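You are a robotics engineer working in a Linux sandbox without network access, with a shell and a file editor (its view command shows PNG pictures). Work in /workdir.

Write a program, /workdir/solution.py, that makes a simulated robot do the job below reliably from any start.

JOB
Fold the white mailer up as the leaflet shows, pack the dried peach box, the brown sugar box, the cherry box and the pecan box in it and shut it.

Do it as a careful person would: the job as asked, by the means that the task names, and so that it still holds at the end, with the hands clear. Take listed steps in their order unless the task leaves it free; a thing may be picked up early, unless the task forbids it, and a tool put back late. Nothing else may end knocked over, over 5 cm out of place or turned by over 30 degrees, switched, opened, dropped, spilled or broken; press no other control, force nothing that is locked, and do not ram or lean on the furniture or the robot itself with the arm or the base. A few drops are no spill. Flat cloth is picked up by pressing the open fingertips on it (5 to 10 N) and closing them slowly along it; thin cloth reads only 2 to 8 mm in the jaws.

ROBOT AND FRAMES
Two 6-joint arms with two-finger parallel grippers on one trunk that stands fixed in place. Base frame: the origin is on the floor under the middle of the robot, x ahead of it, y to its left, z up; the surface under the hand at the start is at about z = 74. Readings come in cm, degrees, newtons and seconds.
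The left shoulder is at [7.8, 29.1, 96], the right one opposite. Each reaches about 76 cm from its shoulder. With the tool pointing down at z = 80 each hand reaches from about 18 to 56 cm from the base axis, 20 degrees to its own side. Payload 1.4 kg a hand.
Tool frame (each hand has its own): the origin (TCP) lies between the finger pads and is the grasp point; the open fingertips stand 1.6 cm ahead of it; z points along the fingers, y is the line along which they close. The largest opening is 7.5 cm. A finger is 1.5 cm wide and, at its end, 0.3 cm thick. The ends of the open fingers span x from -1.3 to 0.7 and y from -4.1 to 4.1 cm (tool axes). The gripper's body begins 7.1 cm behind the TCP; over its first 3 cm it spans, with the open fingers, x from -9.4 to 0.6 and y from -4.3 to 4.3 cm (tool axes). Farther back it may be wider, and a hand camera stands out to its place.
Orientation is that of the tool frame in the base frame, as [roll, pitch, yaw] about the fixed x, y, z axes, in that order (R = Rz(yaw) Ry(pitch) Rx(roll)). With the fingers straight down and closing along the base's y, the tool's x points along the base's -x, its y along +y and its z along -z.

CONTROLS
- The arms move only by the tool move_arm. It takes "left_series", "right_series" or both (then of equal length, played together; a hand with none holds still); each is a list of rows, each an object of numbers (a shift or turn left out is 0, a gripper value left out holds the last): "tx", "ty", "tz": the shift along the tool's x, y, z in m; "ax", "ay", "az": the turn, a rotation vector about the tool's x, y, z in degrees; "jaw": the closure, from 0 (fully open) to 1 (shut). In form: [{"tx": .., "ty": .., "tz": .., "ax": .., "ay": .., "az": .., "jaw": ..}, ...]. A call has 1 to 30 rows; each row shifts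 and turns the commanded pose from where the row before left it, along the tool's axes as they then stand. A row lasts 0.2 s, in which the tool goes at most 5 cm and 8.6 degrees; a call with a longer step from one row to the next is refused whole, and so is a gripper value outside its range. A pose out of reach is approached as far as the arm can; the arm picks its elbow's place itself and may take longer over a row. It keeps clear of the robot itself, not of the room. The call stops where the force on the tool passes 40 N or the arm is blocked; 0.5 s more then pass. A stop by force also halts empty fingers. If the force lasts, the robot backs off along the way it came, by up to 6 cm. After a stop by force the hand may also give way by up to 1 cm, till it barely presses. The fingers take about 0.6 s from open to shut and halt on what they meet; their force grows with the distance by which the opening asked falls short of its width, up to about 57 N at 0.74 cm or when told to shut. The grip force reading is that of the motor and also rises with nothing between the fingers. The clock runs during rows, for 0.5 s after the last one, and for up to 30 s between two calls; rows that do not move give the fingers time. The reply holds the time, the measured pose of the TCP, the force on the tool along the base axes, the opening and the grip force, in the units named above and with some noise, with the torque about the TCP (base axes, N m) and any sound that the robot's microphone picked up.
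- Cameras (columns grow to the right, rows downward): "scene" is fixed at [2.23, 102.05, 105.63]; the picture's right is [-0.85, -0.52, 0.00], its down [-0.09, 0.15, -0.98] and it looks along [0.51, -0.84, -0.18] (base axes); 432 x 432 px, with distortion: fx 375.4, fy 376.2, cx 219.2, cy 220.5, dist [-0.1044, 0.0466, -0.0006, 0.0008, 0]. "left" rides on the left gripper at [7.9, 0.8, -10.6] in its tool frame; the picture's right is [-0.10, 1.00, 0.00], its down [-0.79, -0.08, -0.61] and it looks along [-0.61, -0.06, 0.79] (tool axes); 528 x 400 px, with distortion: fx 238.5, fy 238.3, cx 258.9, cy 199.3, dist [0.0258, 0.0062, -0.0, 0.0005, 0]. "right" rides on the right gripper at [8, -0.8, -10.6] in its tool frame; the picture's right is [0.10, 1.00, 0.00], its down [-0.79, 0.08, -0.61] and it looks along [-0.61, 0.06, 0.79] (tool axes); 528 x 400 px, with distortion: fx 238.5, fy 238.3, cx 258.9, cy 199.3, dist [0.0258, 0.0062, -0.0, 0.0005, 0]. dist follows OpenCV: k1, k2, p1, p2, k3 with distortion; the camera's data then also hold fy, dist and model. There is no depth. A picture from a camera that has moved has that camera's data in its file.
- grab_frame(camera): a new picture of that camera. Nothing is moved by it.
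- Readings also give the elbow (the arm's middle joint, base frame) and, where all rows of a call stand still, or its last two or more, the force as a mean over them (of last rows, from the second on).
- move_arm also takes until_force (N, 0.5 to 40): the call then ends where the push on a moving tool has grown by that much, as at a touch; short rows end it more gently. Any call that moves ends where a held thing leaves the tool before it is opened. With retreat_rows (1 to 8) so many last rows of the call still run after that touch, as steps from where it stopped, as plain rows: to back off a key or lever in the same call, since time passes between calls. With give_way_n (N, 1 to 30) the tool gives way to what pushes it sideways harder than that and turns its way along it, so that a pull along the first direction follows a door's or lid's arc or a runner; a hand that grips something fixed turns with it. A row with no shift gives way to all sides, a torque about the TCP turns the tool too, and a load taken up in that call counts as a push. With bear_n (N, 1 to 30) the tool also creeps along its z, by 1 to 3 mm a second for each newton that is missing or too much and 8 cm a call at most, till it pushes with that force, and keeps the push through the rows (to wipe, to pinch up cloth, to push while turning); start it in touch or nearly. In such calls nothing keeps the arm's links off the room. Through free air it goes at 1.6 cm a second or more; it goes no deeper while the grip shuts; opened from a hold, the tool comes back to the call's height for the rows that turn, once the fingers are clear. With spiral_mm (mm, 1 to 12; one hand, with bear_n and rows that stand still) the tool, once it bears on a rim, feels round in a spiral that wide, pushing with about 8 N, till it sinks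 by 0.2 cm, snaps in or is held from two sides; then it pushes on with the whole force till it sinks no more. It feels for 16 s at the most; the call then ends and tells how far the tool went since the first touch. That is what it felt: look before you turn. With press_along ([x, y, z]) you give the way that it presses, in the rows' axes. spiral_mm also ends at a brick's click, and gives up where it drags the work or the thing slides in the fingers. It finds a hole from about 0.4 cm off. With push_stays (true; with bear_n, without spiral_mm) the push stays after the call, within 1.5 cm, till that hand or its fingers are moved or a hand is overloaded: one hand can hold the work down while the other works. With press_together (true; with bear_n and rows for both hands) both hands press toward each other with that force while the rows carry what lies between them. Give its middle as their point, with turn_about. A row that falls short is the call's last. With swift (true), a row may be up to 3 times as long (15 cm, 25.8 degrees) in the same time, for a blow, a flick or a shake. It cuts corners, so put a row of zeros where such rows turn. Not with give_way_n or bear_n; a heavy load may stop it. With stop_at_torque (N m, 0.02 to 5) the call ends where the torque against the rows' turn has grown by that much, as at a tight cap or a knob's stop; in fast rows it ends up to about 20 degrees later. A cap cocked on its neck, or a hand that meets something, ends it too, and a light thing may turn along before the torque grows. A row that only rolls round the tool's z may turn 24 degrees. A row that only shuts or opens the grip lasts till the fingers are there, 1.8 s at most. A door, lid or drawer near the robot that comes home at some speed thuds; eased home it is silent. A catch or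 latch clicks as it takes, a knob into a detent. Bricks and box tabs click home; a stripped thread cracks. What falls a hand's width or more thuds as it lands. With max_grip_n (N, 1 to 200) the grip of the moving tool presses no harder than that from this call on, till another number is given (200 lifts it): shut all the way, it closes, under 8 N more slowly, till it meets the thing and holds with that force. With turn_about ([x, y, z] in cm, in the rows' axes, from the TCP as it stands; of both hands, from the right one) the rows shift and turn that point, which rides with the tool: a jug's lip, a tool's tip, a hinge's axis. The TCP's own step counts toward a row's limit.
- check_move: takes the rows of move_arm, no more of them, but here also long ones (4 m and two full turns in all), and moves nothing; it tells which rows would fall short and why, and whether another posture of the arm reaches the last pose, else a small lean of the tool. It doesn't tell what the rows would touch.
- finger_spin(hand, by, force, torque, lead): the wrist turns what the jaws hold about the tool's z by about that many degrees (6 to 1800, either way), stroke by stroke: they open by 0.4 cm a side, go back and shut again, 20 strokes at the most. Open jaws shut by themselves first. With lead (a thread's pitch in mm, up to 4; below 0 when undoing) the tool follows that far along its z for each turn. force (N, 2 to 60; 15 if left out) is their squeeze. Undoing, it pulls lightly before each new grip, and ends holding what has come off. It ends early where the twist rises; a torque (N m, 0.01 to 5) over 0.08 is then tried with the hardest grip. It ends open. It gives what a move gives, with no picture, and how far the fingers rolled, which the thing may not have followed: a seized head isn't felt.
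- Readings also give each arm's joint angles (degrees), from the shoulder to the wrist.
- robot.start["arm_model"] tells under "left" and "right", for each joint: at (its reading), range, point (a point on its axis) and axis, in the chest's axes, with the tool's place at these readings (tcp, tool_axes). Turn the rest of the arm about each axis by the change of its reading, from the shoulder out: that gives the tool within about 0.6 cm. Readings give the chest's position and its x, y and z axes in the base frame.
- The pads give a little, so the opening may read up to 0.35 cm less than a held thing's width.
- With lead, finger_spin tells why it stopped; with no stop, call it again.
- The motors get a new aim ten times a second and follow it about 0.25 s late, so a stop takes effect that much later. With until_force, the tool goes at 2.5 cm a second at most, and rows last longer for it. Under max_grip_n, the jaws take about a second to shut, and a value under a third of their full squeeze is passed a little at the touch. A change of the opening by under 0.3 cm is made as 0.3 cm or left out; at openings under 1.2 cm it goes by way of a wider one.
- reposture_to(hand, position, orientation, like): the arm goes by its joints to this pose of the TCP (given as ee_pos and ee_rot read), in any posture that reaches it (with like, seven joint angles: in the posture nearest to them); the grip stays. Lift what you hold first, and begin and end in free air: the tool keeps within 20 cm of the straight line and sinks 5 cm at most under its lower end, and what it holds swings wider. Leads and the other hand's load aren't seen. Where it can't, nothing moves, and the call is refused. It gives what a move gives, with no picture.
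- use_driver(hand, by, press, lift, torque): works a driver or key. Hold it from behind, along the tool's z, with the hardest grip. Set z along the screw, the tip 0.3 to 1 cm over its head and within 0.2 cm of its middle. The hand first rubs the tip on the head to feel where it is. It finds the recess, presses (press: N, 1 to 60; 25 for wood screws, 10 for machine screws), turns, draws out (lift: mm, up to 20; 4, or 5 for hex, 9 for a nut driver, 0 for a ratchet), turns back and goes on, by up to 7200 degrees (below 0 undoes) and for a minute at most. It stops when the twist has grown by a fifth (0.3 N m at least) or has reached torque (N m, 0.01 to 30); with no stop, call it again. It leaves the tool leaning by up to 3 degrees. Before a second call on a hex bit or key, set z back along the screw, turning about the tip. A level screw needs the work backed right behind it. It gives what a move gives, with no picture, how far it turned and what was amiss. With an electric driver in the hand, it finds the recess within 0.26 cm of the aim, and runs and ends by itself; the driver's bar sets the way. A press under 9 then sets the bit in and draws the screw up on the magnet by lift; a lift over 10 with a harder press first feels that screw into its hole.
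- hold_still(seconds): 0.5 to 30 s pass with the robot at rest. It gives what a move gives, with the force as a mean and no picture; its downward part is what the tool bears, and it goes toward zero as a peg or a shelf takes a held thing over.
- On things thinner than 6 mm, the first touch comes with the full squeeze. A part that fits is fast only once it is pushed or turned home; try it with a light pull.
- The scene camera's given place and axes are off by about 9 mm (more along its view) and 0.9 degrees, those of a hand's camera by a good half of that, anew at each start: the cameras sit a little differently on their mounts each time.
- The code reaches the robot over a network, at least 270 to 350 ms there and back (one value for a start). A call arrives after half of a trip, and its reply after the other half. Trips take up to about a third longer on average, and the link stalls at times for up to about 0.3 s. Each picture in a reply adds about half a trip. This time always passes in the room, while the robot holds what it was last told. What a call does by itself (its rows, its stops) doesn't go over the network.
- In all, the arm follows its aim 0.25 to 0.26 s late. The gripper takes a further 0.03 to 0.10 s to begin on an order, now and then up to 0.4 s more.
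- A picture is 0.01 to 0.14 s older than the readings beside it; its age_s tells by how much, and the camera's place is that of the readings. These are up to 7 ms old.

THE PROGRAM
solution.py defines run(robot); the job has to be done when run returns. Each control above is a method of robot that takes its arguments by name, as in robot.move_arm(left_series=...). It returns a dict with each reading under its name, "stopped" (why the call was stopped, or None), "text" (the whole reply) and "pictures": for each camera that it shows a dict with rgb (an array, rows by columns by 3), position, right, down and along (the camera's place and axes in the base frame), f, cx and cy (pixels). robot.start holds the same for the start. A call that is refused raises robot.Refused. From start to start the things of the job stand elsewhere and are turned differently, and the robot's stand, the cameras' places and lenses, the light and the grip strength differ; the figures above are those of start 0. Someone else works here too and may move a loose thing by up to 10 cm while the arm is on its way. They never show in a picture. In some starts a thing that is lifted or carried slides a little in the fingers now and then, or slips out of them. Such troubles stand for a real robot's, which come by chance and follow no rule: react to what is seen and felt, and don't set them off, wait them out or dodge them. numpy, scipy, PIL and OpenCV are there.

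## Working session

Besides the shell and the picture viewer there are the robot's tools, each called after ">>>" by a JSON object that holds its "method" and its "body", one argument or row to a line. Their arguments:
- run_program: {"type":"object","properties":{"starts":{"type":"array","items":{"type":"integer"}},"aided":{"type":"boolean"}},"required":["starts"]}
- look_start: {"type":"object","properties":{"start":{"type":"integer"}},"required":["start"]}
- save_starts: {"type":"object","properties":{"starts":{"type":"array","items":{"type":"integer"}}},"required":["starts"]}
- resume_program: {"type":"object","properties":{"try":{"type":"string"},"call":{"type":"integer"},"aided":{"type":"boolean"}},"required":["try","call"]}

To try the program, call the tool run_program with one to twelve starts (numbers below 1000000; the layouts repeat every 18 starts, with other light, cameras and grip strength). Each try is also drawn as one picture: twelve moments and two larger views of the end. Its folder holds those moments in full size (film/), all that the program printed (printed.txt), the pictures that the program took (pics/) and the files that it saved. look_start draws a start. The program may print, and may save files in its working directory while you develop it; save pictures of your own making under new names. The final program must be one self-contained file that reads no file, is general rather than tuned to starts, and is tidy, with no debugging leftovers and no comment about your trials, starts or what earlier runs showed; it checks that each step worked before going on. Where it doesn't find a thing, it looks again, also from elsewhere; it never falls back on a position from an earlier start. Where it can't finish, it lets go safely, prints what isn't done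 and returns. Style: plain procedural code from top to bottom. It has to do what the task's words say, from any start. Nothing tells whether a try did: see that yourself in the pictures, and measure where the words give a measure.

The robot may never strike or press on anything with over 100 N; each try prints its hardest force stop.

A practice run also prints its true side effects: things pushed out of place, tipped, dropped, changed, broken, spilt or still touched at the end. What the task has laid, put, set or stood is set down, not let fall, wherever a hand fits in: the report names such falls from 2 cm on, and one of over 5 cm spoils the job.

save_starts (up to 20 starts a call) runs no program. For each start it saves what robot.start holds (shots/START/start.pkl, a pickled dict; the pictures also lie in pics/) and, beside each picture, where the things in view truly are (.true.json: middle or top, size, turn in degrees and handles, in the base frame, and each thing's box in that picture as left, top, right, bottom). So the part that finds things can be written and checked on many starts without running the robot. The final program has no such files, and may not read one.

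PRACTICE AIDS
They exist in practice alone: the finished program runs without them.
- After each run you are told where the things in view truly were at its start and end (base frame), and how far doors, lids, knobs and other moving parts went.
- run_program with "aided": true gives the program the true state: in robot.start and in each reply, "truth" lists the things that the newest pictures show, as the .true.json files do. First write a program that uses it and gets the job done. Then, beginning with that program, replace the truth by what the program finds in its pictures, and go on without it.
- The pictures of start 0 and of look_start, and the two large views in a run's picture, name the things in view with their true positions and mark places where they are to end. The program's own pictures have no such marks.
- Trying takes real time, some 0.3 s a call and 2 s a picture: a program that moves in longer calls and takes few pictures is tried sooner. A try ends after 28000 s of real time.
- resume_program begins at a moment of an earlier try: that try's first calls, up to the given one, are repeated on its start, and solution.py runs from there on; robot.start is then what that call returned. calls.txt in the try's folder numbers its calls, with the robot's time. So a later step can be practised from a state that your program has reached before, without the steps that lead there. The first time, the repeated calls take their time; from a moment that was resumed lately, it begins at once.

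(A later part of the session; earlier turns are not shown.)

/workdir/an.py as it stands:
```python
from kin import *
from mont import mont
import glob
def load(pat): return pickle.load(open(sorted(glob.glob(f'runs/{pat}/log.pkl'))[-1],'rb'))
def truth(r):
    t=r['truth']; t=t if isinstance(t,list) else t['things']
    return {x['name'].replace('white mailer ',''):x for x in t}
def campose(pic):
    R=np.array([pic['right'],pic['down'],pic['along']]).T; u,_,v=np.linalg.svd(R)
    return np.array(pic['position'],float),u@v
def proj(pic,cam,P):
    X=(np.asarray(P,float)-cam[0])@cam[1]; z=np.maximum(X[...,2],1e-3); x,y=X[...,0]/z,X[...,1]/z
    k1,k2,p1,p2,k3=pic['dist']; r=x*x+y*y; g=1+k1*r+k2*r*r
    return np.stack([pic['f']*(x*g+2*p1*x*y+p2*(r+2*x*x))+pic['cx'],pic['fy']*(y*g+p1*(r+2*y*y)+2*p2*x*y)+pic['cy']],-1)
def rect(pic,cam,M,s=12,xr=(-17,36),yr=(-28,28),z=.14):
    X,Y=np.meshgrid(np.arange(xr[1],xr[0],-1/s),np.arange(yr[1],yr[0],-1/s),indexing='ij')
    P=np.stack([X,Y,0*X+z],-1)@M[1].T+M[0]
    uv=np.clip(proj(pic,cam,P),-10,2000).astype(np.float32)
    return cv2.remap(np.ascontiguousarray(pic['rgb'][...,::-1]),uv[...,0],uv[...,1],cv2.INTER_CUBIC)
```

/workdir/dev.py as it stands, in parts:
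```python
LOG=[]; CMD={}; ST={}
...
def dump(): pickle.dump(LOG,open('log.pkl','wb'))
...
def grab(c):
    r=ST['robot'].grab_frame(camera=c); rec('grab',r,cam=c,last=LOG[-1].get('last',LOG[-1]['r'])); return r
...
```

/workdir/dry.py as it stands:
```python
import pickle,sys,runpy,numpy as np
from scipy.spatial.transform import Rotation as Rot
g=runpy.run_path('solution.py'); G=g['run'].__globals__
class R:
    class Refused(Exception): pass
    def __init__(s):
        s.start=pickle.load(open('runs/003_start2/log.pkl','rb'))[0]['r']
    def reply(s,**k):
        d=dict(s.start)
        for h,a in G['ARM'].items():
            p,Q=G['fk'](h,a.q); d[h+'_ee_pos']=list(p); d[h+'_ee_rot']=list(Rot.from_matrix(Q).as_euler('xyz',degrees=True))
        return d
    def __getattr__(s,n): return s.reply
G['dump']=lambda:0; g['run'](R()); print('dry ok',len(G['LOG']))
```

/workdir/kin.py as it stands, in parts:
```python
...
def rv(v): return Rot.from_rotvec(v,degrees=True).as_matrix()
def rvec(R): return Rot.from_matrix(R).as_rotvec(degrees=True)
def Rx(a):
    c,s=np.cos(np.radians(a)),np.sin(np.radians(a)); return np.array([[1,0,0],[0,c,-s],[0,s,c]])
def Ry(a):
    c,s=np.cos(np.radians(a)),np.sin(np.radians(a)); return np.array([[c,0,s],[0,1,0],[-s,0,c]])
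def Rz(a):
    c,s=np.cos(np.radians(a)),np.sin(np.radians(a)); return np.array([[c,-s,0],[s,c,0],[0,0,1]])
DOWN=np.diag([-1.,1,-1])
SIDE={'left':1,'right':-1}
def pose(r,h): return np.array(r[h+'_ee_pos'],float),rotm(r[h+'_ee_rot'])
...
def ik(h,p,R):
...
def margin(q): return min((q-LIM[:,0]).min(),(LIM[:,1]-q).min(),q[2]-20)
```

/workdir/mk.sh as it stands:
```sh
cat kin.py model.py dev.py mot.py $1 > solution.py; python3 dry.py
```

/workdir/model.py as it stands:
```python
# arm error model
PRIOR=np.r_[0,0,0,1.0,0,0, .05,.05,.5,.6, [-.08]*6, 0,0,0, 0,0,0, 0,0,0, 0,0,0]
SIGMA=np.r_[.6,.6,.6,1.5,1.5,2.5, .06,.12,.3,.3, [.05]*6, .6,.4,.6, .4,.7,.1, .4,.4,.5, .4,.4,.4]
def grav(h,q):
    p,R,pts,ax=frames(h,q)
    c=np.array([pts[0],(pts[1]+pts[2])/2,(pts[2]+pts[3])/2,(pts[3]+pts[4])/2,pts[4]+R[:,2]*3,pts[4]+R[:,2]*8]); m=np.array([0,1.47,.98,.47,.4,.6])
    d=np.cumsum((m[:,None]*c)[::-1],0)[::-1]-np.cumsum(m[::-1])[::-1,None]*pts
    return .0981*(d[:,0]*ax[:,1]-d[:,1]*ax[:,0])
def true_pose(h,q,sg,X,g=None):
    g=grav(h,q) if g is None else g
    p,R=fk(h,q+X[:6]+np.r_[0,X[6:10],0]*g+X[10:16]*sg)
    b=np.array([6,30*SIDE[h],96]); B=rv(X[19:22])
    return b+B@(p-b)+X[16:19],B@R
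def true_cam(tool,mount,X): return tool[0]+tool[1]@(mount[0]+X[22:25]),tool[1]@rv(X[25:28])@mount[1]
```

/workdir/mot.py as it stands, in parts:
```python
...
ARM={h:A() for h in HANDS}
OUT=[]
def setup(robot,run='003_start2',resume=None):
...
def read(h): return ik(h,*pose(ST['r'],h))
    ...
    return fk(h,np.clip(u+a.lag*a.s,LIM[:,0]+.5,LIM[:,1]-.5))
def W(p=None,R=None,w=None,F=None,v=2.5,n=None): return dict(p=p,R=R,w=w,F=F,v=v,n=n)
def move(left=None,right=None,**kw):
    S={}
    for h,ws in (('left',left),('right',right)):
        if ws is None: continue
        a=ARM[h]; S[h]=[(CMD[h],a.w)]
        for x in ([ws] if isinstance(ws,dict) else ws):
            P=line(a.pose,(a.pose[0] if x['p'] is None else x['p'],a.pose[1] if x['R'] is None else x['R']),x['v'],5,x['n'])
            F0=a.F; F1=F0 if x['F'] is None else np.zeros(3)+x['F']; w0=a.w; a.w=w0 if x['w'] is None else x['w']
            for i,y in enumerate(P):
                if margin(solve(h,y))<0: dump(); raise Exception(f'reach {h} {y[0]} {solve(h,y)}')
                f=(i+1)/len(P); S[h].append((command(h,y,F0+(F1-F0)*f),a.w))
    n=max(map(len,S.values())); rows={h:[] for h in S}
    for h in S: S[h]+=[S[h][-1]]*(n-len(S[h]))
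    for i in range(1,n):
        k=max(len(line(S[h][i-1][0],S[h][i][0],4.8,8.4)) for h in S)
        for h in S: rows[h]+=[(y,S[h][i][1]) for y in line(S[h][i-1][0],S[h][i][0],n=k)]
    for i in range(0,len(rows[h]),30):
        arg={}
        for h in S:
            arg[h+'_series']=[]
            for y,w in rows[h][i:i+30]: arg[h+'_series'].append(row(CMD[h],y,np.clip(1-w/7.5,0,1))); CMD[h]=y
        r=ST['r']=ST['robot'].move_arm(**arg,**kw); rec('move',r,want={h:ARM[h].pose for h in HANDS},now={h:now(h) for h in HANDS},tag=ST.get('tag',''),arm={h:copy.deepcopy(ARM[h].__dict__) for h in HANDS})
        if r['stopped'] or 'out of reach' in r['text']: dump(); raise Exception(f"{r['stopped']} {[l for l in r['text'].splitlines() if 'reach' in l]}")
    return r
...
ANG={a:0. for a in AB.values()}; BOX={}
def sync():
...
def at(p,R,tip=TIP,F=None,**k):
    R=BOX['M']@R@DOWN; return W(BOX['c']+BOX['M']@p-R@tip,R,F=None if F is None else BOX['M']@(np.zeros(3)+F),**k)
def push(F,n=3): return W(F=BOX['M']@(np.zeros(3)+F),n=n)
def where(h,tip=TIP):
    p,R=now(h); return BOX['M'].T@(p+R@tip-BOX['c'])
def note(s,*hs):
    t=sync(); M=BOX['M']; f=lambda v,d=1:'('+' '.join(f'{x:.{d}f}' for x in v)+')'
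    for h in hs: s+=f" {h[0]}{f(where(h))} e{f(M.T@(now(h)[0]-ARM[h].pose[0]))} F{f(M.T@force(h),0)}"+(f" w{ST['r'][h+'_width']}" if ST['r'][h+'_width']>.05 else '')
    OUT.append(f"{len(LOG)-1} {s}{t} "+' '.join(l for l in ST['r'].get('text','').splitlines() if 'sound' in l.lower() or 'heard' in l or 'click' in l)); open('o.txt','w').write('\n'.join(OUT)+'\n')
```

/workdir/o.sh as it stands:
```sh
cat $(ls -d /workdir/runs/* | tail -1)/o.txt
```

```bash
sh /workdir/o.sh
```

```text
3 hold r(3.3 0.2 0.5) e(-0.6 0.2 0.1) F(1 0 -18) 
4 touch l(-13.7 4.3 0.1) e(0.1 0.3 0.1) F(6 -1 -2) M[39.2, 1.4, 74.1] -8 t0 
5 load l(-14.0 4.5 0.1) e(-0.2 0.1 0.0) F(13 -0 -5) r(3.9 0.3 0.4) e(0.1 0.2 0.1) F(-9 -0 -17) 
6 pry l(-13.5 4.4 2.7) e(-0.0 -0.1 -0.4) F(12 0 3) F=21 
7 pry l(-13.2 4.4 3.2) e(-0.0 -0.1 -0.4) F(12 0 2) F=25 
8 pry l(-12.9 4.4 3.8) e(0.1 -0.1 -0.2) F(12 0 0) F=31 
9 free l(-15.2 4.3 1.6) e(-0.2 0.3 -0.4) F(-0 -0 4) F=10 
10 in l(-13.6 4.4 0.2) e(-0.1 0.3 0.2) F(6 -1 -3) M[39.3, 1.3, 74.1] -8 t0 
11 front20 l(-13.3 4.3 1.4) e(0.0 -0.1 -0.0) F(8 0 -1) F=20 
12 front30 l(-12.7 4.3 2.7) e(0.1 -0.0 0.2) F(9 0 -2) F=32 
13 front40 l(-11.8 4.3 4.0) e(0.3 -0.0 0.4) F(9 0 -4) F=44 
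14 front50 l(-10.5 4.3 5.0) e(0.6 -0.1 0.5) F(8 -0 -4) F=56 
15 free l(-14.5 4.5 1.8) e(-0.4 0.5 -0.2) F(1 -1 -0) F=26 
16 to65 l(-7.5 6.2 5.8) e(1.3 0.2 0.5) F(3 -1 1) F=77 B=2 M[39.3, 1.3, 74.4] -8 t2 
17 free F=38 B=0 
18 to80 l(-6.0 5.8 6.3) e(1.4 -0.2 0.5) F(5 0 -2) F=94 
19 free F=47 
20 to95 l(-4.1 5.4 6.4) e(1.8 -0.6 0.5) F(2 0 1) F=110 
21 free F=56 
22 to110 l(-0.5 5.1 6.0) e(3.8 -0.9 0.4) F(0 0 0) 
23 free F=55 
24 to125 l(0.7 5.2 4.2) e(3.6 -0.7 -0.8) F(0 0 1) F=44 
25 free 
26 free 
```

```bash
cd /workdir; sed -n '19,23p' runs/015*/calls.txt; cat > e8.py <<'E'
def run(robot):
    setup(robot,resume=('015',21)); sync(); Y=4
    tip=(0,.25,1.6); a0=56
    P=lambda a,f,r=5:at(np.array([-6.15,Y+2,.14])+Ry(a)@[-r,0,-.14],Ry(min(0,max(a-110,-18)))@Rz(-90),tip,F=Ry(a)@[0,0,f],n=2)
    for A,t in ((100,0),(100,30),(100,0),(115,0),(130,0),(150,0),(170,0)):
        move(left=[P(40,0,5.8),P(a0,0,5.5)]+[P(a,min((a-a0)*.1,3)) for a in np.linspace(a0,A,7)[1:]]+[W(n=2)]); note(f'to{A}','left')
        if t: robot.hold_still(seconds=t); move(left=W(n=1)); note('held','left')
        move(left=[P(a,0) for a in np.linspace(A,70,4)]+[P(55,0,5.5),P(40,0,5.8)]); note('free')
    grab('scene'); dump()
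E
sh mk.sh e8.py
```

```text
19 41.3 s move_arm
20 44.9 s move_arm
21 47.0 s move_arm
22 50.6 s move_arm
23 52.6 s move_arm
dry ok 17
```

>>> {"method": "resume_program", "body": {
  "try": "015_start2",
  "call": 21,
  "aided": true
}}

```text
start 2: the program ran to its end; ended at 134 s after 17 calls; force stops 0; side effects: gift is still touched; picture: runs/016_start2/film.png
truly, at the start (base frame, cm): white mailer middle [39.0, 1.5, 74.1], turned -98.0 degrees; dried peach box middle [56.1, 38.4, 75.2], turned -106.0 degrees; white mailer inside top [39.4, 1.5, 74.3], turned -98.0 degrees; brown sugar box middle [49.1, -33.2, 75.2], turned 78.0 degrees; cherry box middle [35.1, 34.0, 75.0], turned 117.0 degrees; pecan box middle [29.1, -28.4, 75.0], turned 1.0 degrees; white mailer left front ear middle [31.1, 15.0, 74.1], turned to -0.0 degrees (shut 90.0, open 0.0); white mailer right front ear middle [27.8, -9.3, 74.1], turned to -0.0 degrees (shut 90.0, open 0.0); white mailer left outer wall middle [40.9, 14.9, 74.1], turned to 0.0 degrees (shut 90.0, open 0.0); white mailer left wall top middle [41.4, 18.8, 74.1], turned to 0.0 degrees (shut 90.0, open 0.0); white mailer front wall middle [29.4, 2.8, 74.1], turned to 0.0 degrees (shut 90.0, open 0.0); white mailer left inner wall middle [41.9, 22.7, 74.1], turned to 0.0 degrees (shut 90.0, open 0.0); white mailer right outer wall middle [37.2, -11.9, 74.1], turned to -0.0 degrees (shut 90.0, open 0.0); white mailer right wall top middle [36.7, -15.8, 74.1], turned to 0.0 degrees (shut 90.0, open 0.0); white mailer right inner wall middle [36.2, -19.7, 74.1], turned to 0.0 degrees (shut 90.0, open 0.0); white mailer left back ear middle [50.3, 12.4, 74.1], turned to 0.0 degrees (shut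 90.0, open 0.0)
truly, at the end (base frame, cm): white mailer middle [39.4, 1.3, 74.1], turned -99.0 degrees; dried peach box middle [56.1, 38.4, 75.2], turned -106.0 degrees; white mailer inside top [39.8, 1.2, 74.3], turned -99.0 degrees; brown sugar box middle [49.1, -33.2, 75.2], turned 78.0 degrees; cherry box middle [35.1, 34.0, 75.0], turned 117.0 degrees; pecan box middle [29.1, -28.4, 75.0], turned 1.0 degrees; white mailer back wall middle [49.1, -0.2, 74.1], turned to 0.0 degrees (shut 90.0, open 0.0); white mailer left front ear middle [34.2, 14.4, 77.6], turned to -10.2 degrees (shut 90.0, open 0.0); white mailer front wall middle [32.8, 2.3, 77.7], turned to 82.6 degrees (shut 90.0, open 0.0); white mailer right back ear middle [47.1, -12.3, 74.2], turned to 0.0 degrees (shut 90.0, open 0.0); white mailer right outer wall middle [37.4, -12.0, 74.2], turned to 0.0 degrees (shut 90.0, open 0.0); white mailer left outer wall middle [41.4, 14.7, 74.2], turned to 0.0 degrees (shut 90.0, open 0.0); white mailer left back ear middle [50.8, 12.0, 74.2], turned to 0.0 degrees (shut 90.0, open 0.0); white mailer lid middle [58.6, -1.6, 74.1], turned to -0.0 degrees (shut 90.0, open 0.0); white mailer right front ear middle [30.6, -9.7, 77.6], turned to -10.2 degrees (shut 90.0, open 0.0); white mailer left wall top middle [42.0, 18.6, 74.2], turned to -0.0 degrees (shut 90.0, open 0.0)
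truly, parts that move: white mailer left front ear turns from 90 (shut) to 0 (open) degrees: -0 at the start, -23.2 to -0 on the way, -10.2 at the end; white mailer right front ear turns from 90 (shut) to 0 (open) degrees: -0 at the start, -23.2 to -0 on the way, -10.2 at the end; white mailer left outer wall turns from 90 (shut) to 0 (open) degrees: 0 at the start, 0 to 0.3 on the way, 0 at the end; white mailer left wall top turns from 90 (shut) to 0 (open) degrees: 0 at the start, 0 to 0 on the way, -0 at the end; white mailer front wall turns from 90 (shut) to 0 (open) degrees: 0 at the start, 0 to 145.8 on the way, 82.6 at the end; white mailer left inner wall turns from 90 (shut) to 0 (open) degrees: 0 at the start, 0 to 0 on the way, 0 at the end; white mailer right outer wall turns from 90 (shut) to 0 (open) degrees: -0 at the start, -0 to 0.3 on the way, 0 at the end; white mailer right wall top turns from 90 (shut) to 0 (open) degrees: 0 at the start, 0 to 0 on the way, -0 at the end
```

```bash
sh /workdir/o.sh
```

```text
1 to100 l(-5.4 5.7 5.0) e(0.3 -0.3 -0.0) F(3 1 -2) F=102 
2 free F=56 
3 to100 l(-5.4 5.8 5.0) e(0.2 -0.2 -0.1) F(2 1 -0) F=102 
4 held l(-5.5 5.8 5.0) e(0.2 -0.1 -0.1) F(2 0 1) M[39.4, 1.3, 74.1] -8 t0 
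5 free F=56 
6 to100 l(-5.4 5.8 5.0) e(0.3 -0.2 -0.0) F(2 1 -1) F=103 
7 free F=56 M[39.4, 1.3, 74.1] -9 t0 
8 to115 l(-4.3 6.1 4.7) e(0.1 0.1 -0.1) F(2 0 -0) F=117 
9 free F=62 
10 to130 l(-3.4 5.8 4.1) e(-0.1 -0.2 0.0) F(3 1 -2) F=129 
11 free F=70 
12 to150 l(-2.3 5.6 3.9) e(-0.1 -0.4 1.1) F(3 1 -8) F=140 lfe=-8 rfe=-8 
13 free F=77 lfe=-1 rfe=-1 
14 to170 l(-1.8 5.5 3.5) e(-0.3 -0.5 2.4) F(3 1 -13) F=146 lfe=-23 rfe=-23 
15 free F=83 lfe=-10 rfe=-10 
```

```bash
cd /workdir; cat > t1.py <<'E'
from kin import *
def wing(B,L,Wd,psi,s=7.0,d=4.0):
    Q=Ry(-(B+L)); p=np.array([6.15,0,.14])+Ry(-B)@[7.3,0,0]+Q@[s,8.66,0]; Q=Q@Rx(Wd)
    return p+Q@[0,d,0],Q@Rz(-psi)@Rx(-90)@DOWN
for c in (30,33,36,39):
  for psi in (-10,0,10,20,30):
    o=[]
    for B,L,Wd in ((0,0,40),(30,-10,35),(60,-20,25),(90,-30,15),(140,-65,10),(78,0,0),(78,0,-13)):
        p,R=wing(B,L,Wd,psi); q=ik('left',p+[c,0,74]-R@[0,0,1.6],R); o.append(f"{margin(q):4.0f}[{q[3]:3.0f} {q[4]:3.0f} {q[5]:3.0f}]")
    print(c,psi,*o)
E
python3 t1.py
```

```text
30 -10   41[ 17  43  19]   37[-12  39  19]   26[-50  28  22]  -15[-103  17  33]  -74[-162  12  51]  -93[181  10 104]  -74[162  17 146]
30 0   38[ 43  40   8]   35[ 14  37   7]   24[-15  26   3]   13[-45  15  -1]    3[-85   9  -2]  -50[120   2 -168]  -62[139  13 -180]
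30 10    6[ 78  40  -3]   35[ 40  37  -6]   26[ 17  28 -14]   17[  2  19 -29]   13[-16  15 -41]    8[ 49  10 -89]  -23[109  15 -141]
30 20  -57[ 97  41 -13]   22[ 66  39 -16]   30[ 42  32 -27]   23[ 28  25 -43]   21[  8  23 -52]   18[ 48  20 -82]   -1[ 89  22 -118]
30 30  -94[108  44 -22]  -28[ 99  42 -25]   25[ 63  37 -36]   31[ 45  33 -49]   31[ 21  33 -55]   27[ 51  29 -78]    9[ 79  30 -105]
33 -10   40[ 24  42  18]   37[ -8  39  19]   26[-46  28  22]   -9[-97  17  33]  -64[-152  12  50] -100[188  10 103]  -82[170  17 146]
33 0   28[ 53  40   7]   34[ 19  36   6]   24[-11  26   3]   13[-42  15  -0]    7[-80   9  -2]  -50[126   1 -168]  -62[147  13 -180]
33 10  -42[ 85  40  -4]   35[ 47  37  -6]   26[ 21  28 -15]   17[  5  19 -29]   13[-13  15 -41]    8[ 53  10 -89]  -28[116  16 -142]
33 20  -83[ 97  41 -14]    7[ 81  39 -17]   30[ 48  32 -28]   23[ 32  25 -43]   21[ 11  23 -53]   18[ 52  20 -83]   -7[ 95  22 -118]
33 30 -122[108  44 -23]  -53[100  42 -26]   17[ 71  37 -37]   31[ 49  33 -50]   31[ 24  33 -56]   27[ 55  29 -79]    2[ 86  30 -105]
36 -10   40[ 31  42  18]   36[ -3  38  18]   26[-41  28  21]   -3[-91  17  33]  -56[-144  12  49]  -76[-164  10 102]  -92[180  17 146]
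36 0  -26[ 71  40   7]   34[ 25  36   6]   24[ -7  26   3]   13[-38  15  -0]    7[-74   9  -2]  -50[133   1 -168]  -71[159  13 -180]
36 10  -67[ 85  40  -4]   29[ 56  37  -7]   26[ 26  28 -15]   17[  9  19 -29]   13[-10  15 -42]    8[ 58  10 -89]  -38[126  16 -142]
36 20 -110[ 98  41 -14]  -41[ 88  39 -17]   30[ 54  32 -28]   23[ 36  25 -44]   21[ 14  23 -54]   18[ 57  20 -83]  -16[104  22 -119]
36 30 -151[109  44 -23]  -79[100  42 -26]    7[ 81  37 -37]   31[ 53  33 -51]   30[ 28  32 -57]   27[ 60  29 -80]   -5[ 93  30 -106]
39 -10   20[ 43  42  18]   36[  3  38  18]   26[-37  28  21]    2[-86  17  33]  -49[-137  13  49]  -69[-157  10 101] -111[199  17 146]
39 0  -50[ 71  40   7]   34[ 32  36   5]   24[ -2  26   3]   13[-34  15  -0]    7[-69   9  -2]  -54[142   1 -168]  -83[171  13 -180]
39 10  -94[ 85  40  -5]  -25[ 74  37  -7]   26[ 32  28 -15]   17[ 13  19 -30]   13[ -7  15 -42]    8[ 63  10 -89]  -53[141  16 -142]
39 20 -139[ 98  41 -15]  -66[ 88  39 -18]   25[ 63  32 -29]   23[ 41  25 -45]   21[ 18  23 -54]   18[ 63  20 -84]  -35[123  22 -119]
39 30 -182[109  44 -24] -106[100  42 -27]  -34[ 94  37 -38]   29[ 59  33 -52]   30[ 31  32 -59]   22[ 66  29 -80]  -19[107  30 -107]
```

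```bash
cd /workdir; cat > e9.py <<'E'
def wing(B,L,Wd,psi,s=7.0,d=3.2):
    Q=Ry(-(B+L)); p=np.array([6.15,0,.14])+Ry(-B)@[7.3,0,0]+Q@[s,8.66,0]; Q=Q@Rx(Wd)
    return p+Q@[0,d,0],Q@Rz(-psi)@Rx(-90)
def drag(c,yaw):
    move(**{h:[at([0,13*s,8],Rx(-15*s),w=0),at([0,13*s,1],Rx(-15*s)),at([0,13*s,.3],Rx(-15*s),F=[0,0,-6],n=3)] for h,s in SIDE.items()})
    aim=np.array([*c,74.]),Rz(yaw); off=np.zeros(3); c0,M0=BOX['c'],BOX['M']; cc,MM=c0,M0
    for it in range(3):
        d=aim[0]-BOX['c']; Q=aim[1]@BOX['M'].T
        if np.linalg.norm(d)<.5 and abs(rvec(Q)[2])<1.5: break
        cc=cc+d; MM=Q@MM; BOX.update(c=cc,M=MM)
        move(**{h:at([0,13*s,.3],Rx(-15*s),n=8) for h,s in SIDE.items()}); note('drag')
    move(**{h:[at(where(h),Rx(-15*s),F=0,n=2),at([0,13*s,6],Rx(-15*s))] for h,s in SIDE.items()}); note('dragged')
def hold(h,p,R,f=14): move(**{h:[at([*p,5],R,w=0),at([*p,1],R),at([*p,.3],R),push([0,0,-f],4)]})
def unhold(h): move(**{h:[push(0),W(ARM[h].pose[0]+[0,0,4])]})
def pry(h,edge,inward,R,tip,r,top,f=5):
    o='left' if h=='right' else 'right'; edge=np.array([*edge,0.]); u=np.array([*inward,0.]); z=np.array([0,0,1.]); ax=np.cross(z,u)
    move(**{h:[at(edge-1.5*u+4*z,R,tip,w=0),at(edge-1.5*u+.5*z,R,tip),at(edge-1.5*u,R,tip,F=-4*z,n=3),at(edge,R,tip,n=3),push((f+1)*u-4*z)]}); note('touch',h)
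    p0=where(h,tip); p0[2]=0
    for aa in np.array_split(np.arange(0,top+1,5),2):
        move(**{h:[at(p0+r*u-rv(ax*a)@u*r,R,tip,F=rv(ax*a)@(f*u+min(a/10,1)*1.3*z),n=1) for a in aa]}); note('pry',h)
    p=where(h,tip); move(**{h:[at(p,R,tip,F=0,n=2),at(p-2.5*u,R,tip)]}); note('free')
def run(robot):
    setup(robot); grab('scene'); sync()
    drag((30,4),0)
    hold('right',(15,-3),Rx(30)@Ry(-10))
    R=Ry(-15); move(left=at([20,17,6],R)); grab('left')
    pry('left',(20.3,15.1),(0,-1),R,(.5,-.25,1.6),6.45,40)
    unhold('right'); hold('right',(-1.5,-5),Rx(35)@Ry(-25))
    p,R=wing(0,0,40,5)
    move(left=[at(p+[0,5,3],R,w=5),at(p+[0,4,.3],R),at(p+[0,0,.3],R,n=4)]); note('scoop','left')
    move(left=at(p,R,w=0,n=5)); note('grip','left'); grab('left')
    def path(a,b,n): return [at(*wing(*(np.array(a)+(np.array(b)-a)*t),5),n=1) for t in np.linspace(0,1,n+1)[1:]]
    K=[(0,0,40),(30,0,40),(70,-15,35),(110,-50,30),(140,-78,30),(155,-90,30),(170,-105,30),(110,-50,30),(80,-15,30),(78,-28,30)]
    for a,b in zip(K,K[1:]):
        move(left=path(a,b,6)); note(f'{b}','left')
        if b[0] in (70,155): grab('scene')
    p,R=wing(*K[-1],5); move(left=[W(w=3,n=3),at(wing(*K[-1],5,d=9)[0],R)]); note('free'); grab('scene'); move(left=W(n=1)); note('free')
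    dump()
E
sed -i 's/^        d=dict(s.start)$/        d=dict(s.start); import copy; d["truth"]=[] if G["BOX"] else d["truth"]/' dry.py; sh mk.sh e9.py
```

```text
dry ok 31
```

>>> {"method": "run_program", "body": {
  "starts": [2],
  "aided": true
}}

```text
start 2: the program crashed; ended at 9 s after 4 calls; force stops 0; side effects: gift right side is still touched; gift left side is still touched; picture: runs/017_start2/film.png
truly, at the start (base frame, cm): white mailer middle [39.0, 1.5, 74.1], turned -98.0 degrees; dried peach box middle [56.1, 38.4, 75.2], turned -106.0 degrees; white mailer inside top [39.4, 1.5, 74.3], turned -98.0 degrees; brown sugar box middle [49.1, -33.2, 75.2], turned 78.0 degrees; cherry box middle [35.1, 34.0, 75.0], turned 117.0 degrees; pecan box middle [29.1, -28.4, 75.0], turned 1.0 degrees; white mailer left front ear middle [31.1, 15.0, 74.1], turned to -0.0 degrees (shut 90.0, open 0.0); white mailer right front ear middle [27.8, -9.3, 74.1], turned to -0.0 degrees (shut 90.0, open 0.0); white mailer left outer wall middle [40.9, 14.9, 74.1], turned to 0.0 degrees (shut 90.0, open 0.0); white mailer left wall top middle [41.4, 18.8, 74.1], turned to 0.0 degrees (shut 90.0, open 0.0); white mailer front wall middle [29.4, 2.8, 74.1], turned to 0.0 degrees (shut 90.0, open 0.0); white mailer left inner wall middle [41.9, 22.7, 74.1], turned to 0.0 degrees (shut 90.0, open 0.0); white mailer right outer wall middle [37.2, -11.9, 74.1], turned to -0.0 degrees (shut 90.0, open 0.0); white mailer right wall top middle [36.7, -15.8, 74.1], turned to 0.0 degrees (shut 90.0, open 0.0); white mailer right inner wall middle [36.2, -19.7, 74.1], turned to 0.0 degrees (shut 90.0, open 0.0); white mailer left back ear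 middle [50.3, 12.4, 74.1], turned to 0.0 degrees (shut 90.0, open 0.0)
truly, at the end (base frame, cm): white mailer middle [31.0, 4.2, 74.2], turned -91.0 degrees; dried peach box middle [56.1, 38.4, 75.2], turned -106.0 degrees; white mailer inside top [31.4, 4.2, 74.3], turned -91.0 degrees; brown sugar box middle [49.1, -33.2, 75.2], turned 78.0 degrees; cherry box middle [35.1, 34.0, 75.0], turned 117.0 degrees; pecan box middle [29.1, -28.4, 75.0], turned 1.0 degrees; white mailer right outer wall middle [30.9, -9.3, 74.1], turned to -0.0 degrees (shut 90.0, open 0.0); white mailer left outer wall middle [31.2, 17.7, 74.1], turned to -0.0 degrees (shut 90.0, open 0.0); white mailer right wall top middle [30.8, -13.3, 74.1], turned to 0.1 degrees (shut 90.0, open 0.0); white mailer left wall top middle [31.3, 21.7, 74.2], turned to 0.1 degrees (shut 90.0, open 0.0); white mailer left front ear middle [21.5, 16.6, 74.2], turned to 0.0 degrees (shut 90.0, open 0.0); white mailer right inner wall middle [30.8, -17.2, 74.2], turned to 0.0 degrees (shut 90.0, open 0.0); white mailer left inner wall middle [31.3, 25.6, 74.2], turned to 0.0 degrees (shut 90.0, open 0.0); white mailer right front ear middle [21.2, -7.9, 74.2], turned to 0.0 degrees (shut 90.0, open 0.0); white mailer right back ear middle [40.5, -8.2, 74.2], turned to 0.0 degrees (shut 90.0, open 0.0); white mailer left back ear middle [40.9, 16.3, 74.2], turned to 0.0 degrees (shut 90.0, open 0.0)
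truly, parts that move: white mailer left front ear turns from 90 (shut) to 0 (open) degrees: -0 at the start, -0 to -0 on the way, 0 at the end; white mailer right front ear turns from 90 (shut) to 0 (open) degrees: -0 at the start, -0 to -0 on the way, 0 at the end; white mailer left outer wall turns from 90 (shut) to 0 (open) degrees: 0 at the start, 0 to 0 on the way, -0 at the end; white mailer left wall top turns from 90 (shut) to 0 (open) degrees: 0 at the start, 0 to 0.1 on the way, 0.1 at the end; white mailer front wall turns from 90 (shut) to 0 (open) degrees: 0 at the start, 0 to 0 on the way, 0 at the end; white mailer left inner wall turns from 90 (shut) to 0 (open) degrees: 0 at the start, 0 to 0 on the way, 0 at the end; white mailer right outer wall turns from 90 (shut) to 0 (open) degrees: -0 at the start, -0 to -0 on the way, -0 at the end; white mailer right wall top turns from 90 (shut) to 0 (open) degrees: 0 at the start, 0 to 0.1 on the way, 0.1 at the end
Traceback (most recent call last):
  File "solution.py", line 207, in run
    drag((30,4),0)
    ~~~~^^^^^^^^^^
  File "solution.py", line 194, in drag
    move(**{h:at([0,13*s,.3],Rx(-15*s),n=8) for h,s in SIDE.items()}); note('drag')
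    ~~~~^^^^^^^^^^^^^^^^^^^^^^^^^^^^^^^^^^^^^^^^^^^^^^^^^^^^^^^^^^^^^
  File "solution.py", line 158, in move
    if r['stopped'] or 'out of reach' in r['text']: dump(); raise Exception(f"{r['stopped']} {[l for l in r['text'].splitlines() if 'reach' in l]}")
                                                            ^^^^^^^^^^^^^^^^^^^^^^^^^^^^^^^^^^^^^^^^^^^^^^^^^^^^^^^^^^^^^^^^^^^^^^^^^^^^^^^^^^^^^^^^
Exception: None ["left hand out of reach, approached as far as the arm can: row 7 (row 7: the arm would meet the robot's body; short by 0.5 cm and 0.0 degrees)"]
```

```bash
sh /workdir/o.sh
```

```text
3 drag M[34.2, 3.5, 74.1] -3 t0 
```

```bash
cd /workdir; python3 - <<'E'
from an import *
L=load('017*')
for e in L[2:]:
    print([ (e['cmd'][h][0],e['want'][h][0],e['now'][h][0],e['r'][h+'_wrist_force']) for h in ('left',)])
p,R=L[-1]['cmd']['left']; print(p+R@[8.6,.8,-11.5])
E
python3 - <<'E'
import re
s=open('/workdir/mot.py').read()
s=s.replace("def W(p=None","""def hull(w):
    P=[[x,s*y,z] for s in (1,-1) for x,y,z in ((.6,w/2+.3,1.6),(-.5,w/2+.3,1.6),(-9,w/2+2.4,-5.3),(.6,w/2+2.4,-5.3),(-9.4,4.3,-6.3),(.6,4.3,-6.3),(-9.4,4.3,-8.5),(.6,4.3,-8.5),(-7.2,2.8,-20),(-1.6,2.8,-20),(10.6,2.2,-10),(10.6,2.2,-13))]
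    P=np.array(P); t=np.linspace(0,1,5)[:,None,None,None]
    return np.r_[(P[:20,None]*t+P[None,:20]*(1-t)).reshape(-1,3),P[20:]]
def slab(P,w):
    X=hull(w)@P[1].T+P[0]; return np.hypot(np.maximum(X[:,0]-15,0),np.maximum(abs(X[:,2]-84.5)-3,0)).min()
def W(p=None""")
s=s.replace("for y,w in rows[h][i:i+30]: arg","for y,w in rows[h][i:i+30]:\n                if slab(y,w)<1.6: print('SLAB',len(LOG),h,y[0],slab(y,w))\n                arg")
open('/workdir/mot.py','w').write(s)
s=open('/workdir/e9.py').read()
s=s.replace("Rx(-15*s)","Rz(-60*s)").replace("Rz(-60*s),n=8)","Rz(-60*s),n=8,F=MM.T@d/np.linalg.norm(d)*3+[0,0,-6])")
open('/workdir/e9.py','w').write(s)
E
sh mk.sh e9.py
```

```text
[(array([39.76, 15.68, 73.29]), array([40.87, 14.78, 75.85]), array([39.75, 15.06, 75.8 ]), [-2.6, 0.3, 11.0])]
[(array([29.8 , 17.97, 75.32]), array([30.  , 17.41, 75.85]), array([32.45, 17.16, 75.86]), [5.2, -1.4, 3.5])]
[(array([24.9 , 18.47, 75.48]), array([25.1 , 17.9 , 75.85]), array([28.33, 18.08, 75.94]), [6.2, 0.8, 1.9])]
[15.76 21.51 86.16]
SLAB 13 right [30.13 -0.41 81.6 ] 0.0
SLAB 13 right [27.64 -0.7  81.74] 0.0
SLAB 13 right [27.15 -1.19 78.32] 0.0
SLAB 13 right [27.04 -1.26 76.22] 0.0
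SLAB 13 right [27.32 -0.96 75.73] 0.0
SLAB 13 right [25.37 -3.48 73.37] 0.0
SLAB 13 right [24.04 -5.29 71.92] 0.0
SLAB 13 right [22.69 -7.09 70.7 ] 0.0
SLAB 13 right [21.32 -8.92 69.69] 0.0
dry ok 31
```

```bash
cd /workdir; sed -i "s/hold('right',(-1.5,-5),Rx(35)@Ry(-25))/hold('right',(-2.5,-5),Ry(-12)@Rx(25)@Rz(90))/" e9.py; sh mk.sh e9.py
```

```text
dry ok 31
```

>>> {"method": "run_program", "body": {
  "starts": [2],
  "aided": true
}}

```text
start 2: the program crashed; ended at 37 s after 14 calls; force stops 1, the hardest at 40 N; side effects: none; picture: runs/018_start2/film.png
truly, at the start (base frame, cm): white mailer middle [39.0, 1.5, 74.1], turned -98.0 degrees; dried peach box middle [56.1, 38.4, 75.2], turned -106.0 degrees; white mailer inside top [39.4, 1.5, 74.3], turned -98.0 degrees; brown sugar box middle [49.1, -33.2, 75.2], turned 78.0 degrees; cherry box middle [35.1, 34.0, 75.0], turned 117.0 degrees; pecan box middle [29.1, -28.4, 75.0], turned 1.0 degrees; white mailer left front ear middle [31.1, 15.0, 74.1], turned to -0.0 degrees (shut 90.0, open 0.0); white mailer right front ear middle [27.8, -9.3, 74.1], turned to -0.0 degrees (shut 90.0, open 0.0); white mailer left outer wall middle [40.9, 14.9, 74.1], turned to 0.0 degrees (shut 90.0, open 0.0); white mailer left wall top middle [41.4, 18.8, 74.1], turned to 0.0 degrees (shut 90.0, open 0.0); white mailer front wall middle [29.4, 2.8, 74.1], turned to 0.0 degrees (shut 90.0, open 0.0); white mailer left inner wall middle [41.9, 22.7, 74.1], turned to 0.0 degrees (shut 90.0, open 0.0); white mailer right outer wall middle [37.2, -11.9, 74.1], turned to -0.0 degrees (shut 90.0, open 0.0); white mailer right wall top middle [36.7, -15.8, 74.1], turned to 0.0 degrees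 (shut 90.0, open 0.0); white mailer right inner wall middle [36.2, -19.7, 74.1], turned to 0.0 degrees (shut 90.0, open 0.0); white mailer left back ear middle [50.3, 12.4, 74.1], turned to 0.0 degrees (shut 90.0, open 0.0)
truly, at the end (base frame, cm): white mailer middle [30.1, 4.2, 74.2], turned -91.0 degrees; dried peach box middle [56.1, 38.4, 75.2], turned -106.0 degrees; white mailer inside top [30.5, 4.2, 74.3], turned -91.0 degrees; brown sugar box middle [49.1, -33.2, 75.2], turned 78.0 degrees; cherry box middle [35.1, 34.0, 75.0], turned 117.0 degrees; white mailer left lid wing middle [49.7, 15.4, 74.7], turned to 11.2 degrees (shut 90.0, open 0.0); white mailer right outer wall middle [29.9, -9.2, 74.2], turned to -0.0 degrees (shut 90.0, open 0.0); white mailer right front ear middle [20.2, -7.9, 74.2], turned to 0.0 degrees (shut 90.0, open 0.0); white mailer front wall middle [20.3, 4.4, 74.2], turned to 0.0 degrees (shut 90.0, open 0.0); white mailer right wall top middle [29.8, -13.2, 74.2], turned to 0.1 degrees (shut 90.0, open 0.0); white mailer left back ear middle [39.9, 16.4, 74.2], turned to 0.0 degrees (shut 90.0, open 0.0); white mailer right back ear middle [39.6, -8.1, 74.2], turned to 0.0 degrees (shut 90.0, open 0.0); white mailer back wall middle [39.9, 4.1, 74.2], turned to 0.0 degrees (shut 90.0, open 0.0); white mailer right inner wall middle [29.8, -17.2, 74.2], turned to 0.0 degrees (shut 90.0, open 0.0); white mailer lid middle [49.5, 4.0, 74.2], turned to -0.0 degrees (shut 90.0, open 0.0); white mailer tuck flap middle [58.8, 3.9, 74.2], turned to 0.0 degrees (shut 90.0, open 0.0)
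truly, parts that move: white mailer left front ear turns from 90 (shut) to 0 (open) degrees: -0 at the start, -0 to -0 on the way, 0 at the end; white mailer right front ear turns from 90 (shut) to 0 (open) degrees: -0 at the start, -0 to -0 on the way, 0 at the end; white mailer left outer wall turns from 90 (shut) to 0 (open) degrees: 0 at the start, 0 to 0 on the way, 0 at the end; white mailer left wall top turns from 90 (shut) to 0 (open) degrees: 0 at the start, 0 to 0.1 on the way, 0.1 at the end; white mailer front wall turns from 90 (shut) to 0 (open) degrees: 0 at the start, 0 to 0 on the way, 0 at the end; white mailer left inner wall turns from 90 (shut) to 0 (open) degrees: 0 at the start, 0 to 0 on the way, 0 at the end; white mailer right outer wall turns from 90 (shut) to 0 (open) degrees: -0 at the start, -0 to -0 on the way, -0 at the end; white mailer right wall top turns from 90 (shut) to 0 (open) degrees: 0 at the start, 0 to 0.1 on the way, 0.1 at the end
Traceback (most recent call last):
  File "solution.py", line 219, in run
    unhold('right'); hold('right',(-2.5,-5),Ry(-12)@Rx(25)@Rz(90))
                     ~~~~^^^^^^^^^^^^^^^^^^^^^^^^^^^^^^^^^^^^^^^^^
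  File "solution.py", line 204, in hold
    def hold(h,p,R,f=14): move(**{h:[at([*p,5],R,w=0),at([*p,1],R),at([*p,.3],R),push([0,0,-f],4)]})
                          ~~~~^^^^^^^^^^^^^^^^^^^^^^^^^^^^^^^^^^^^^^^^^^^^^^^^^^^^^^^^^^^^^^^^^^^^^^
  File "solution.py", line 166, in move
    if r['stopped'] or 'out of reach' in r['text']: dump(); raise Exception(f"{r['stopped']} {[l for l in r['text'].splitlines() if 'reach' in l]}")
                                                            ^^^^^^^^^^^^^^^^^^^^^^^^^^^^^^^^^^^^^^^^^^^^^^^^^^^^^^^^^^^^^^^^^^^^^^^^^^^^^^^^^^^^^^^^
Exception: stopped in row 24 (right hand): the force on the tool passed its limit at 40 N (the readings are from after the stop); the commanded pose is now the measured one []
```

```bash
sh /workdir/o.sh
```

```text
3 drag M[32.0, 3.7, 74.1] -3 t0 
4 drag M[30.0, 4.1, 74.1] 0 t0 
5 dragged 
9 touch l(20.0 15.4 0.2) e(-0.5 -0.3 0.1) F(1 -5 -4) M[30.0, 4.1, 74.2] -1 t0 
10 pry l(20.1 15.1 1.9) e(0.1 0.1 -0.5) F(-0 -6 0) lW=15 
11 pry l(20.1 14.4 3.6) e(0.1 0.5 -0.6) F(-1 -5 0) lW=32 
12 free lW=11 
```

```bash
cd /workdir; python3 - <<'E'
s=open('/workdir/e9.py').read()
s=s.replace("at([*p,1],R),at([*p,.3],R),push([0,0,-f],4)","at([*p,1.3],R),at([*p,.3],R,n=3),push([0,0,-3],3),push([0,0,-f],5)")
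s=s.replace("6.45,40)","6.45,50)")
s=s.replace("    dump()\n","""    dump()
    r=robot.check_move(left_series=[dict(tz=-.01)]); OUT.append(str({k:v for k,v in r.items() if k not in('truth','pictures')}))
    p,R=CMD['left']; p=p+[0,2,0]; e=Rot.from_matrix(R).as_euler('xyz',degrees=True)
    r=robot.reposture_to(hand='left',position=list(map(float,p)),orientation=list(map(float,e))); OUT.append(f"{p} {e} {ST['r']['t']} "+r['text']); note('')
""")
open('/workdir/e9.py','w').write(s)
E
sh mk.sh e9.py
```

```text
dry ok 32
```

>>> {"method": "run_program", "body": {
  "starts": [2],
  "aided": true
}}

```text
start 2: the program crashed; ended at 54 s after 22 calls; force stops 0; side effects: gift is still touched; gift left dust is still touched; picture: runs/019_start2/film.png
truly, at the start (base frame, cm): white mailer middle [39.0, 1.5, 74.1], turned -98.0 degrees; dried peach box middle [56.1, 38.4, 75.2], turned -106.0 degrees; white mailer inside top [39.4, 1.5, 74.3], turned -98.0 degrees; brown sugar box middle [49.1, -33.2, 75.2], turned 78.0 degrees; cherry box middle [35.1, 34.0, 75.0], turned 117.0 degrees; pecan box middle [29.1, -28.4, 75.0], turned 1.0 degrees; white mailer left front ear middle [31.1, 15.0, 74.1], turned to -0.0 degrees (shut 90.0, open 0.0); white mailer right front ear middle [27.8, -9.3, 74.1], turned to -0.0 degrees (shut 90.0, open 0.0); white mailer left outer wall middle [40.9, 14.9, 74.1], turned to 0.0 degrees (shut 90.0, open 0.0); white mailer left wall top middle [41.4, 18.8, 74.1], turned to 0.0 degrees (shut 90.0, open 0.0); white mailer front wall middle [29.4, 2.8, 74.1], turned to 0.0 degrees (shut 90.0, open 0.0); white mailer left inner wall middle [41.9, 22.7, 74.1], turned to 0.0 degrees (shut 90.0, open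 0.0); white mailer right outer wall middle [37.2, -11.9, 74.1], turned to -0.0 degrees (shut 90.0, open 0.0); white mailer right wall top middle [36.7, -15.8, 74.1], turned to 0.0 degrees (shut 90.0, open 0.0); white mailer right inner wall middle [36.2, -19.7, 74.1], turned to 0.0 degrees (shut 90.0, open 0.0); white mailer left back ear middle [50.3, 12.4, 74.1], turned to 0.0 degrees (shut 90.0, open 0.0)
truly, at the end (base frame, cm): white mailer middle [28.6, 5.4, 74.5], turned -81.0 degrees; dried peach box middle [56.1, 38.4, 75.2], turned -106.0 degrees; white mailer inside top [29.0, 5.4, 74.6], turned -81.0 degrees; brown sugar box middle [49.1, -33.2, 75.2], turned 78.0 degrees; cherry box middle [35.1, 34.0, 75.0], turned 117.0 degrees; white mailer left lid wing middle [36.9, 17.4, 87.7], turned to 28.7 degrees (shut 90.0, open 0.0); white mailer right outer wall middle [30.6, -8.0, 74.2], turned to 2.0 degrees (shut 90.0, open 0.0); white mailer right front ear middle [20.9, -8.2, 74.2], turned to 1.9 degrees (shut 90.0, open 0.0); white mailer front wall middle [18.9, 3.9, 74.5], turned to 0.0 degrees (shut 90.0, open 0.0); white mailer left back ear middle [34.1, 18.5, 78.2], turned to 0.0 degrees (shut 90.0, open 0.0); white mailer right wall top middle [31.2, -11.9, 74.2], turned to 0.1 degrees (shut 90.0, open 0.0); white mailer right back ear middle [37.8, -5.8, 77.3], turned to -1.1 degrees (shut 90.0, open 0.0); white mailer back wall middle [36.0, 6.4, 77.9], turned to 69.3 degrees (shut 90.0, open 0.0); white mailer lid middle [39.7, 6.6, 86.8], turned to -3.3 degrees (shut 90.0, open 0.0); white mailer right inner wall middle [31.8, -15.8, 74.2], turned to 0.0 degrees (shut 90.0, open 0.0); white mailer tuck flap middle [43.4, 6.9, 95.3],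 turned to 1.1 degrees (shut 90.0, open 0.0)
truly, parts that move: white mailer left front ear turns from 90 (shut) to 0 (open) degrees: -0 at the start, -0 to -0 on the way, 0 at the end; white mailer right front ear turns from 90 (shut) to 0 (open) degrees: -0 at the start, -0 to 1.9 on the way, 1.9 at the end; white mailer left outer wall turns from 90 (shut) to 0 (open) degrees: 0 at the start, 0 to 0 on the way, 0 at the end; white mailer left wall top turns from 90 (shut) to 0 (open) degrees: 0 at the start, 0 to 0.1 on the way, 0.1 at the end; white mailer front wall turns from 90 (shut) to 0 (open) degrees: 0 at the start, 0 to 0 on the way, 0 at the end; white mailer left inner wall turns from 90 (shut) to 0 (open) degrees: 0 at the start, 0 to 0 on the way, 0 at the end; white mailer right outer wall turns from 90 (shut) to 0 (open) degrees: -0 at the start, -0 to 2.1 on the way, 2 at the end; white mailer right wall top turns from 90 (shut) to 0 (open) degrees: 0 at the start, 0 to 0.1 on the way, 0.1 at the end
Traceback (most recent call last):
  File "solution.py", line 226, in run
    move(left=path(a,b,6)); note(f'{b}','left')
    ~~~~^^^^^^^^^^^^^^^^^^
  File "solution.py", line 151, in move
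    if margin(solve(h,y))<0: dump(); raise Exception(f'reach {h} {y[0]} {solve(h,y)}')
                                     ^^^^^^^^^^^^^^^^^^^^^^^^^^^^^^^^^^^^^^^^^^^^^^^^^
Exception: reach left [28.37 18.33 86.26] [ -5.73  -8.89 175.3  -42.71  32.39  -6.14]
```

```bash
sh /workdir/o.sh
```

```text
3 drag M[32.1, 3.6, 74.2] -4 t0 
4 drag M[30.0, 4.2, 74.2] 0 t0 
5 dragged 
9 touch l(20.1 15.4 0.2) e(-0.4 -0.4 0.1) F(1 -5 -4) M[30.0, 4.1, 74.2] -1 t0 
10 pry l(20.2 15.1 2.1) e(0.1 0.3 -0.8) F(-1 -5 2) lW=17 
11 pry l(20.2 14.1 4.2) e(0.1 0.9 -0.9) F(-1 -6 0) lW=38 
12 free lW=14 
16 scoop l(19.9 11.2 2.1) e(-0.2 0.3 -0.3) F(-0 -1 0) w4.97 lW=17 M[30.3, 4.4, 74.1] -1 t0 
17 grip l(20.2 11.0 2.2) e(-0.2 -0.1 0.0) F(1 0 -0) w0.2 B=2 L=-3 lW=40 
19 (30, 0, 40) l(17.6 10.9 8.1) e(-0.1 0.2 -1.0) F(0 -0 1) w0.2 B=24 L=3 lW=41 M[30.2, 4.5, 74.2] 0 t0 
20 (70, -15, 35) l(12.8 10.7 13.2) e(0.5 0.3 -0.5) F(-3 2 3) w0.2 B=55 L=-0 lW=35 rfe=2 rO=2 M[29.7, 4.8, 74.5] 3 t2 
22 (110, -50, 30) l(9.9 10.7 14.2) e(1.9 0.6 0.4) F(-5 1 1) w0.2 B=69 L=-3 lW=29 rbe=-1 M[28.6, 5.4, 74.5] 9 t2 
```

```bash
cd /workdir; sed -n '1,2p;33,36p' runs/016*/calls.txt; python3 - <<'E'
s=open('/workdir/e9.py').read()
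open('/workdir/prim.py','w').write(s[:s.index('def run')])
E
echo 'cat kin.py model.py dev.py mot.py prim.py $1 > solution.py; python3 dry.py' > mk.sh
cat >> prim.py <<'E'
def earpt(F,e,a,b,o=0):
    Q=Ry(F); return np.array([-6.15,9.5,.14])+Q@(np.array([-a,0,0])+Rx(e)@[0,b,-.14-o])
def chain(O,d,r,x=0):
    return np.array([x,9.83,.14])+Rx(O)@[0,7.3,0]+Rx(O+d/2)@[0,.69,0]+Rx(O+d)@[0,r,-.14]
E
cat > e10.py <<'E'
def run(robot):
    setup(robot,resume=('016',13)); sync(); F=77
    R=Rz(-60)
    move(left=[W(ARM['left'].pose[0]+[0,0,5]),at(earpt(F,-30,8,4),R)])
    unhold('right'); hold('right',(0,-4),Rx(20)@Ry(-20))
    move(left=at(earpt(F,-30,4,4,.5),R))
    for top in (120,150):
        move(left=[at(earpt(F,e,4,4.2,.5),R,F=Ry(F)@Rx(e)@[0,0,1.5],n=1) for e in range(0 if top==120 else 60,top+1,10)]); note(f'ear{top}','left')
        move(left=[at(earpt(F,e,4,4.2,.5),R,F=0,n=1) for e in range(top,29,-15)]); note('free')
    R=Ry(-15); move(left=[at([-2,14,9],Rz(-60)),at([0,27,7],R)]); grab('left')
    pry('left',(0,24.88),(0,-1),R,(.5,-.25,1.6),15,35,4)
    grab('left'); move(left=W(n=1)); note('')
    O,d=ANG['lO'],ANG['lt']+ANG['lI']; R=Rx(-25)@Ry(-15); tip=(0,-.75,-.7); E=chain(O,d,7.06); E[2]=max(E[2],2.6)
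    move(left=[at(E+[0,2,0],R,tip),at(E,R,tip,n=2)]); note('at','left')
    for O2 in (35,55):
        move(left=[at(chain(o,max(d,25),7.06),R,tip,F=Rx(o)@[0,-2,1.2],n=1) for o in np.linspace(O,O2,6)[1:]]); O=O2; note(f'O{O2}','left')
    K=[(55,25,25),(75,25,25),(92,30,20),(92,60,10),(92,90,0)]
    for a,b in zip(K,K[1:]):
        move(left=[at(chain(o,d,4.8),Rx(-t)@Ry(-15),(.3,-.2,1.6),F=Rx(o+d)@[0,0,1.2 if o<90 else 2.5],n=1) for o,d,t in np.linspace(a,b,5)[1:]]); note(f'{b}','left')
    grab('scene'); grab('right'); R=Ry(-15)
    move(left=[at(chain(92,90,4.8),R,(.3,-w/2-.2,1.6),w=w,n=1) for w in (1.5,2.5,3.5,4.5,5.5,6.5)]); note('open','left')
    for d,w in ((110,6),(130,5),(145,4),(160,2.8),(170,2),(180,0)):
        move(left=at(chain(90,d,4.8),R,(.3,-max(w,1)/2,1.6),w=w,F=[0,0,2.5*np.cos(np.radians(90+d))],n=3)); note(f'd{d}','left')
    grab('scene')
    move(left=[W(w=3,n=3),W(ARM['left'].pose[0]+[0,0,8])]); note('free'); grab('left'); grab('scene')
    dump()
E
sh mk.sh e10.py
```

```text
1 0.2 s grab_frame
2 5.2 s move_arm
33 117.7 s move_arm
34 122.2 s move_arm
35 125.6 s move_arm
36 130.0 s move_arm
dry ok 37
```

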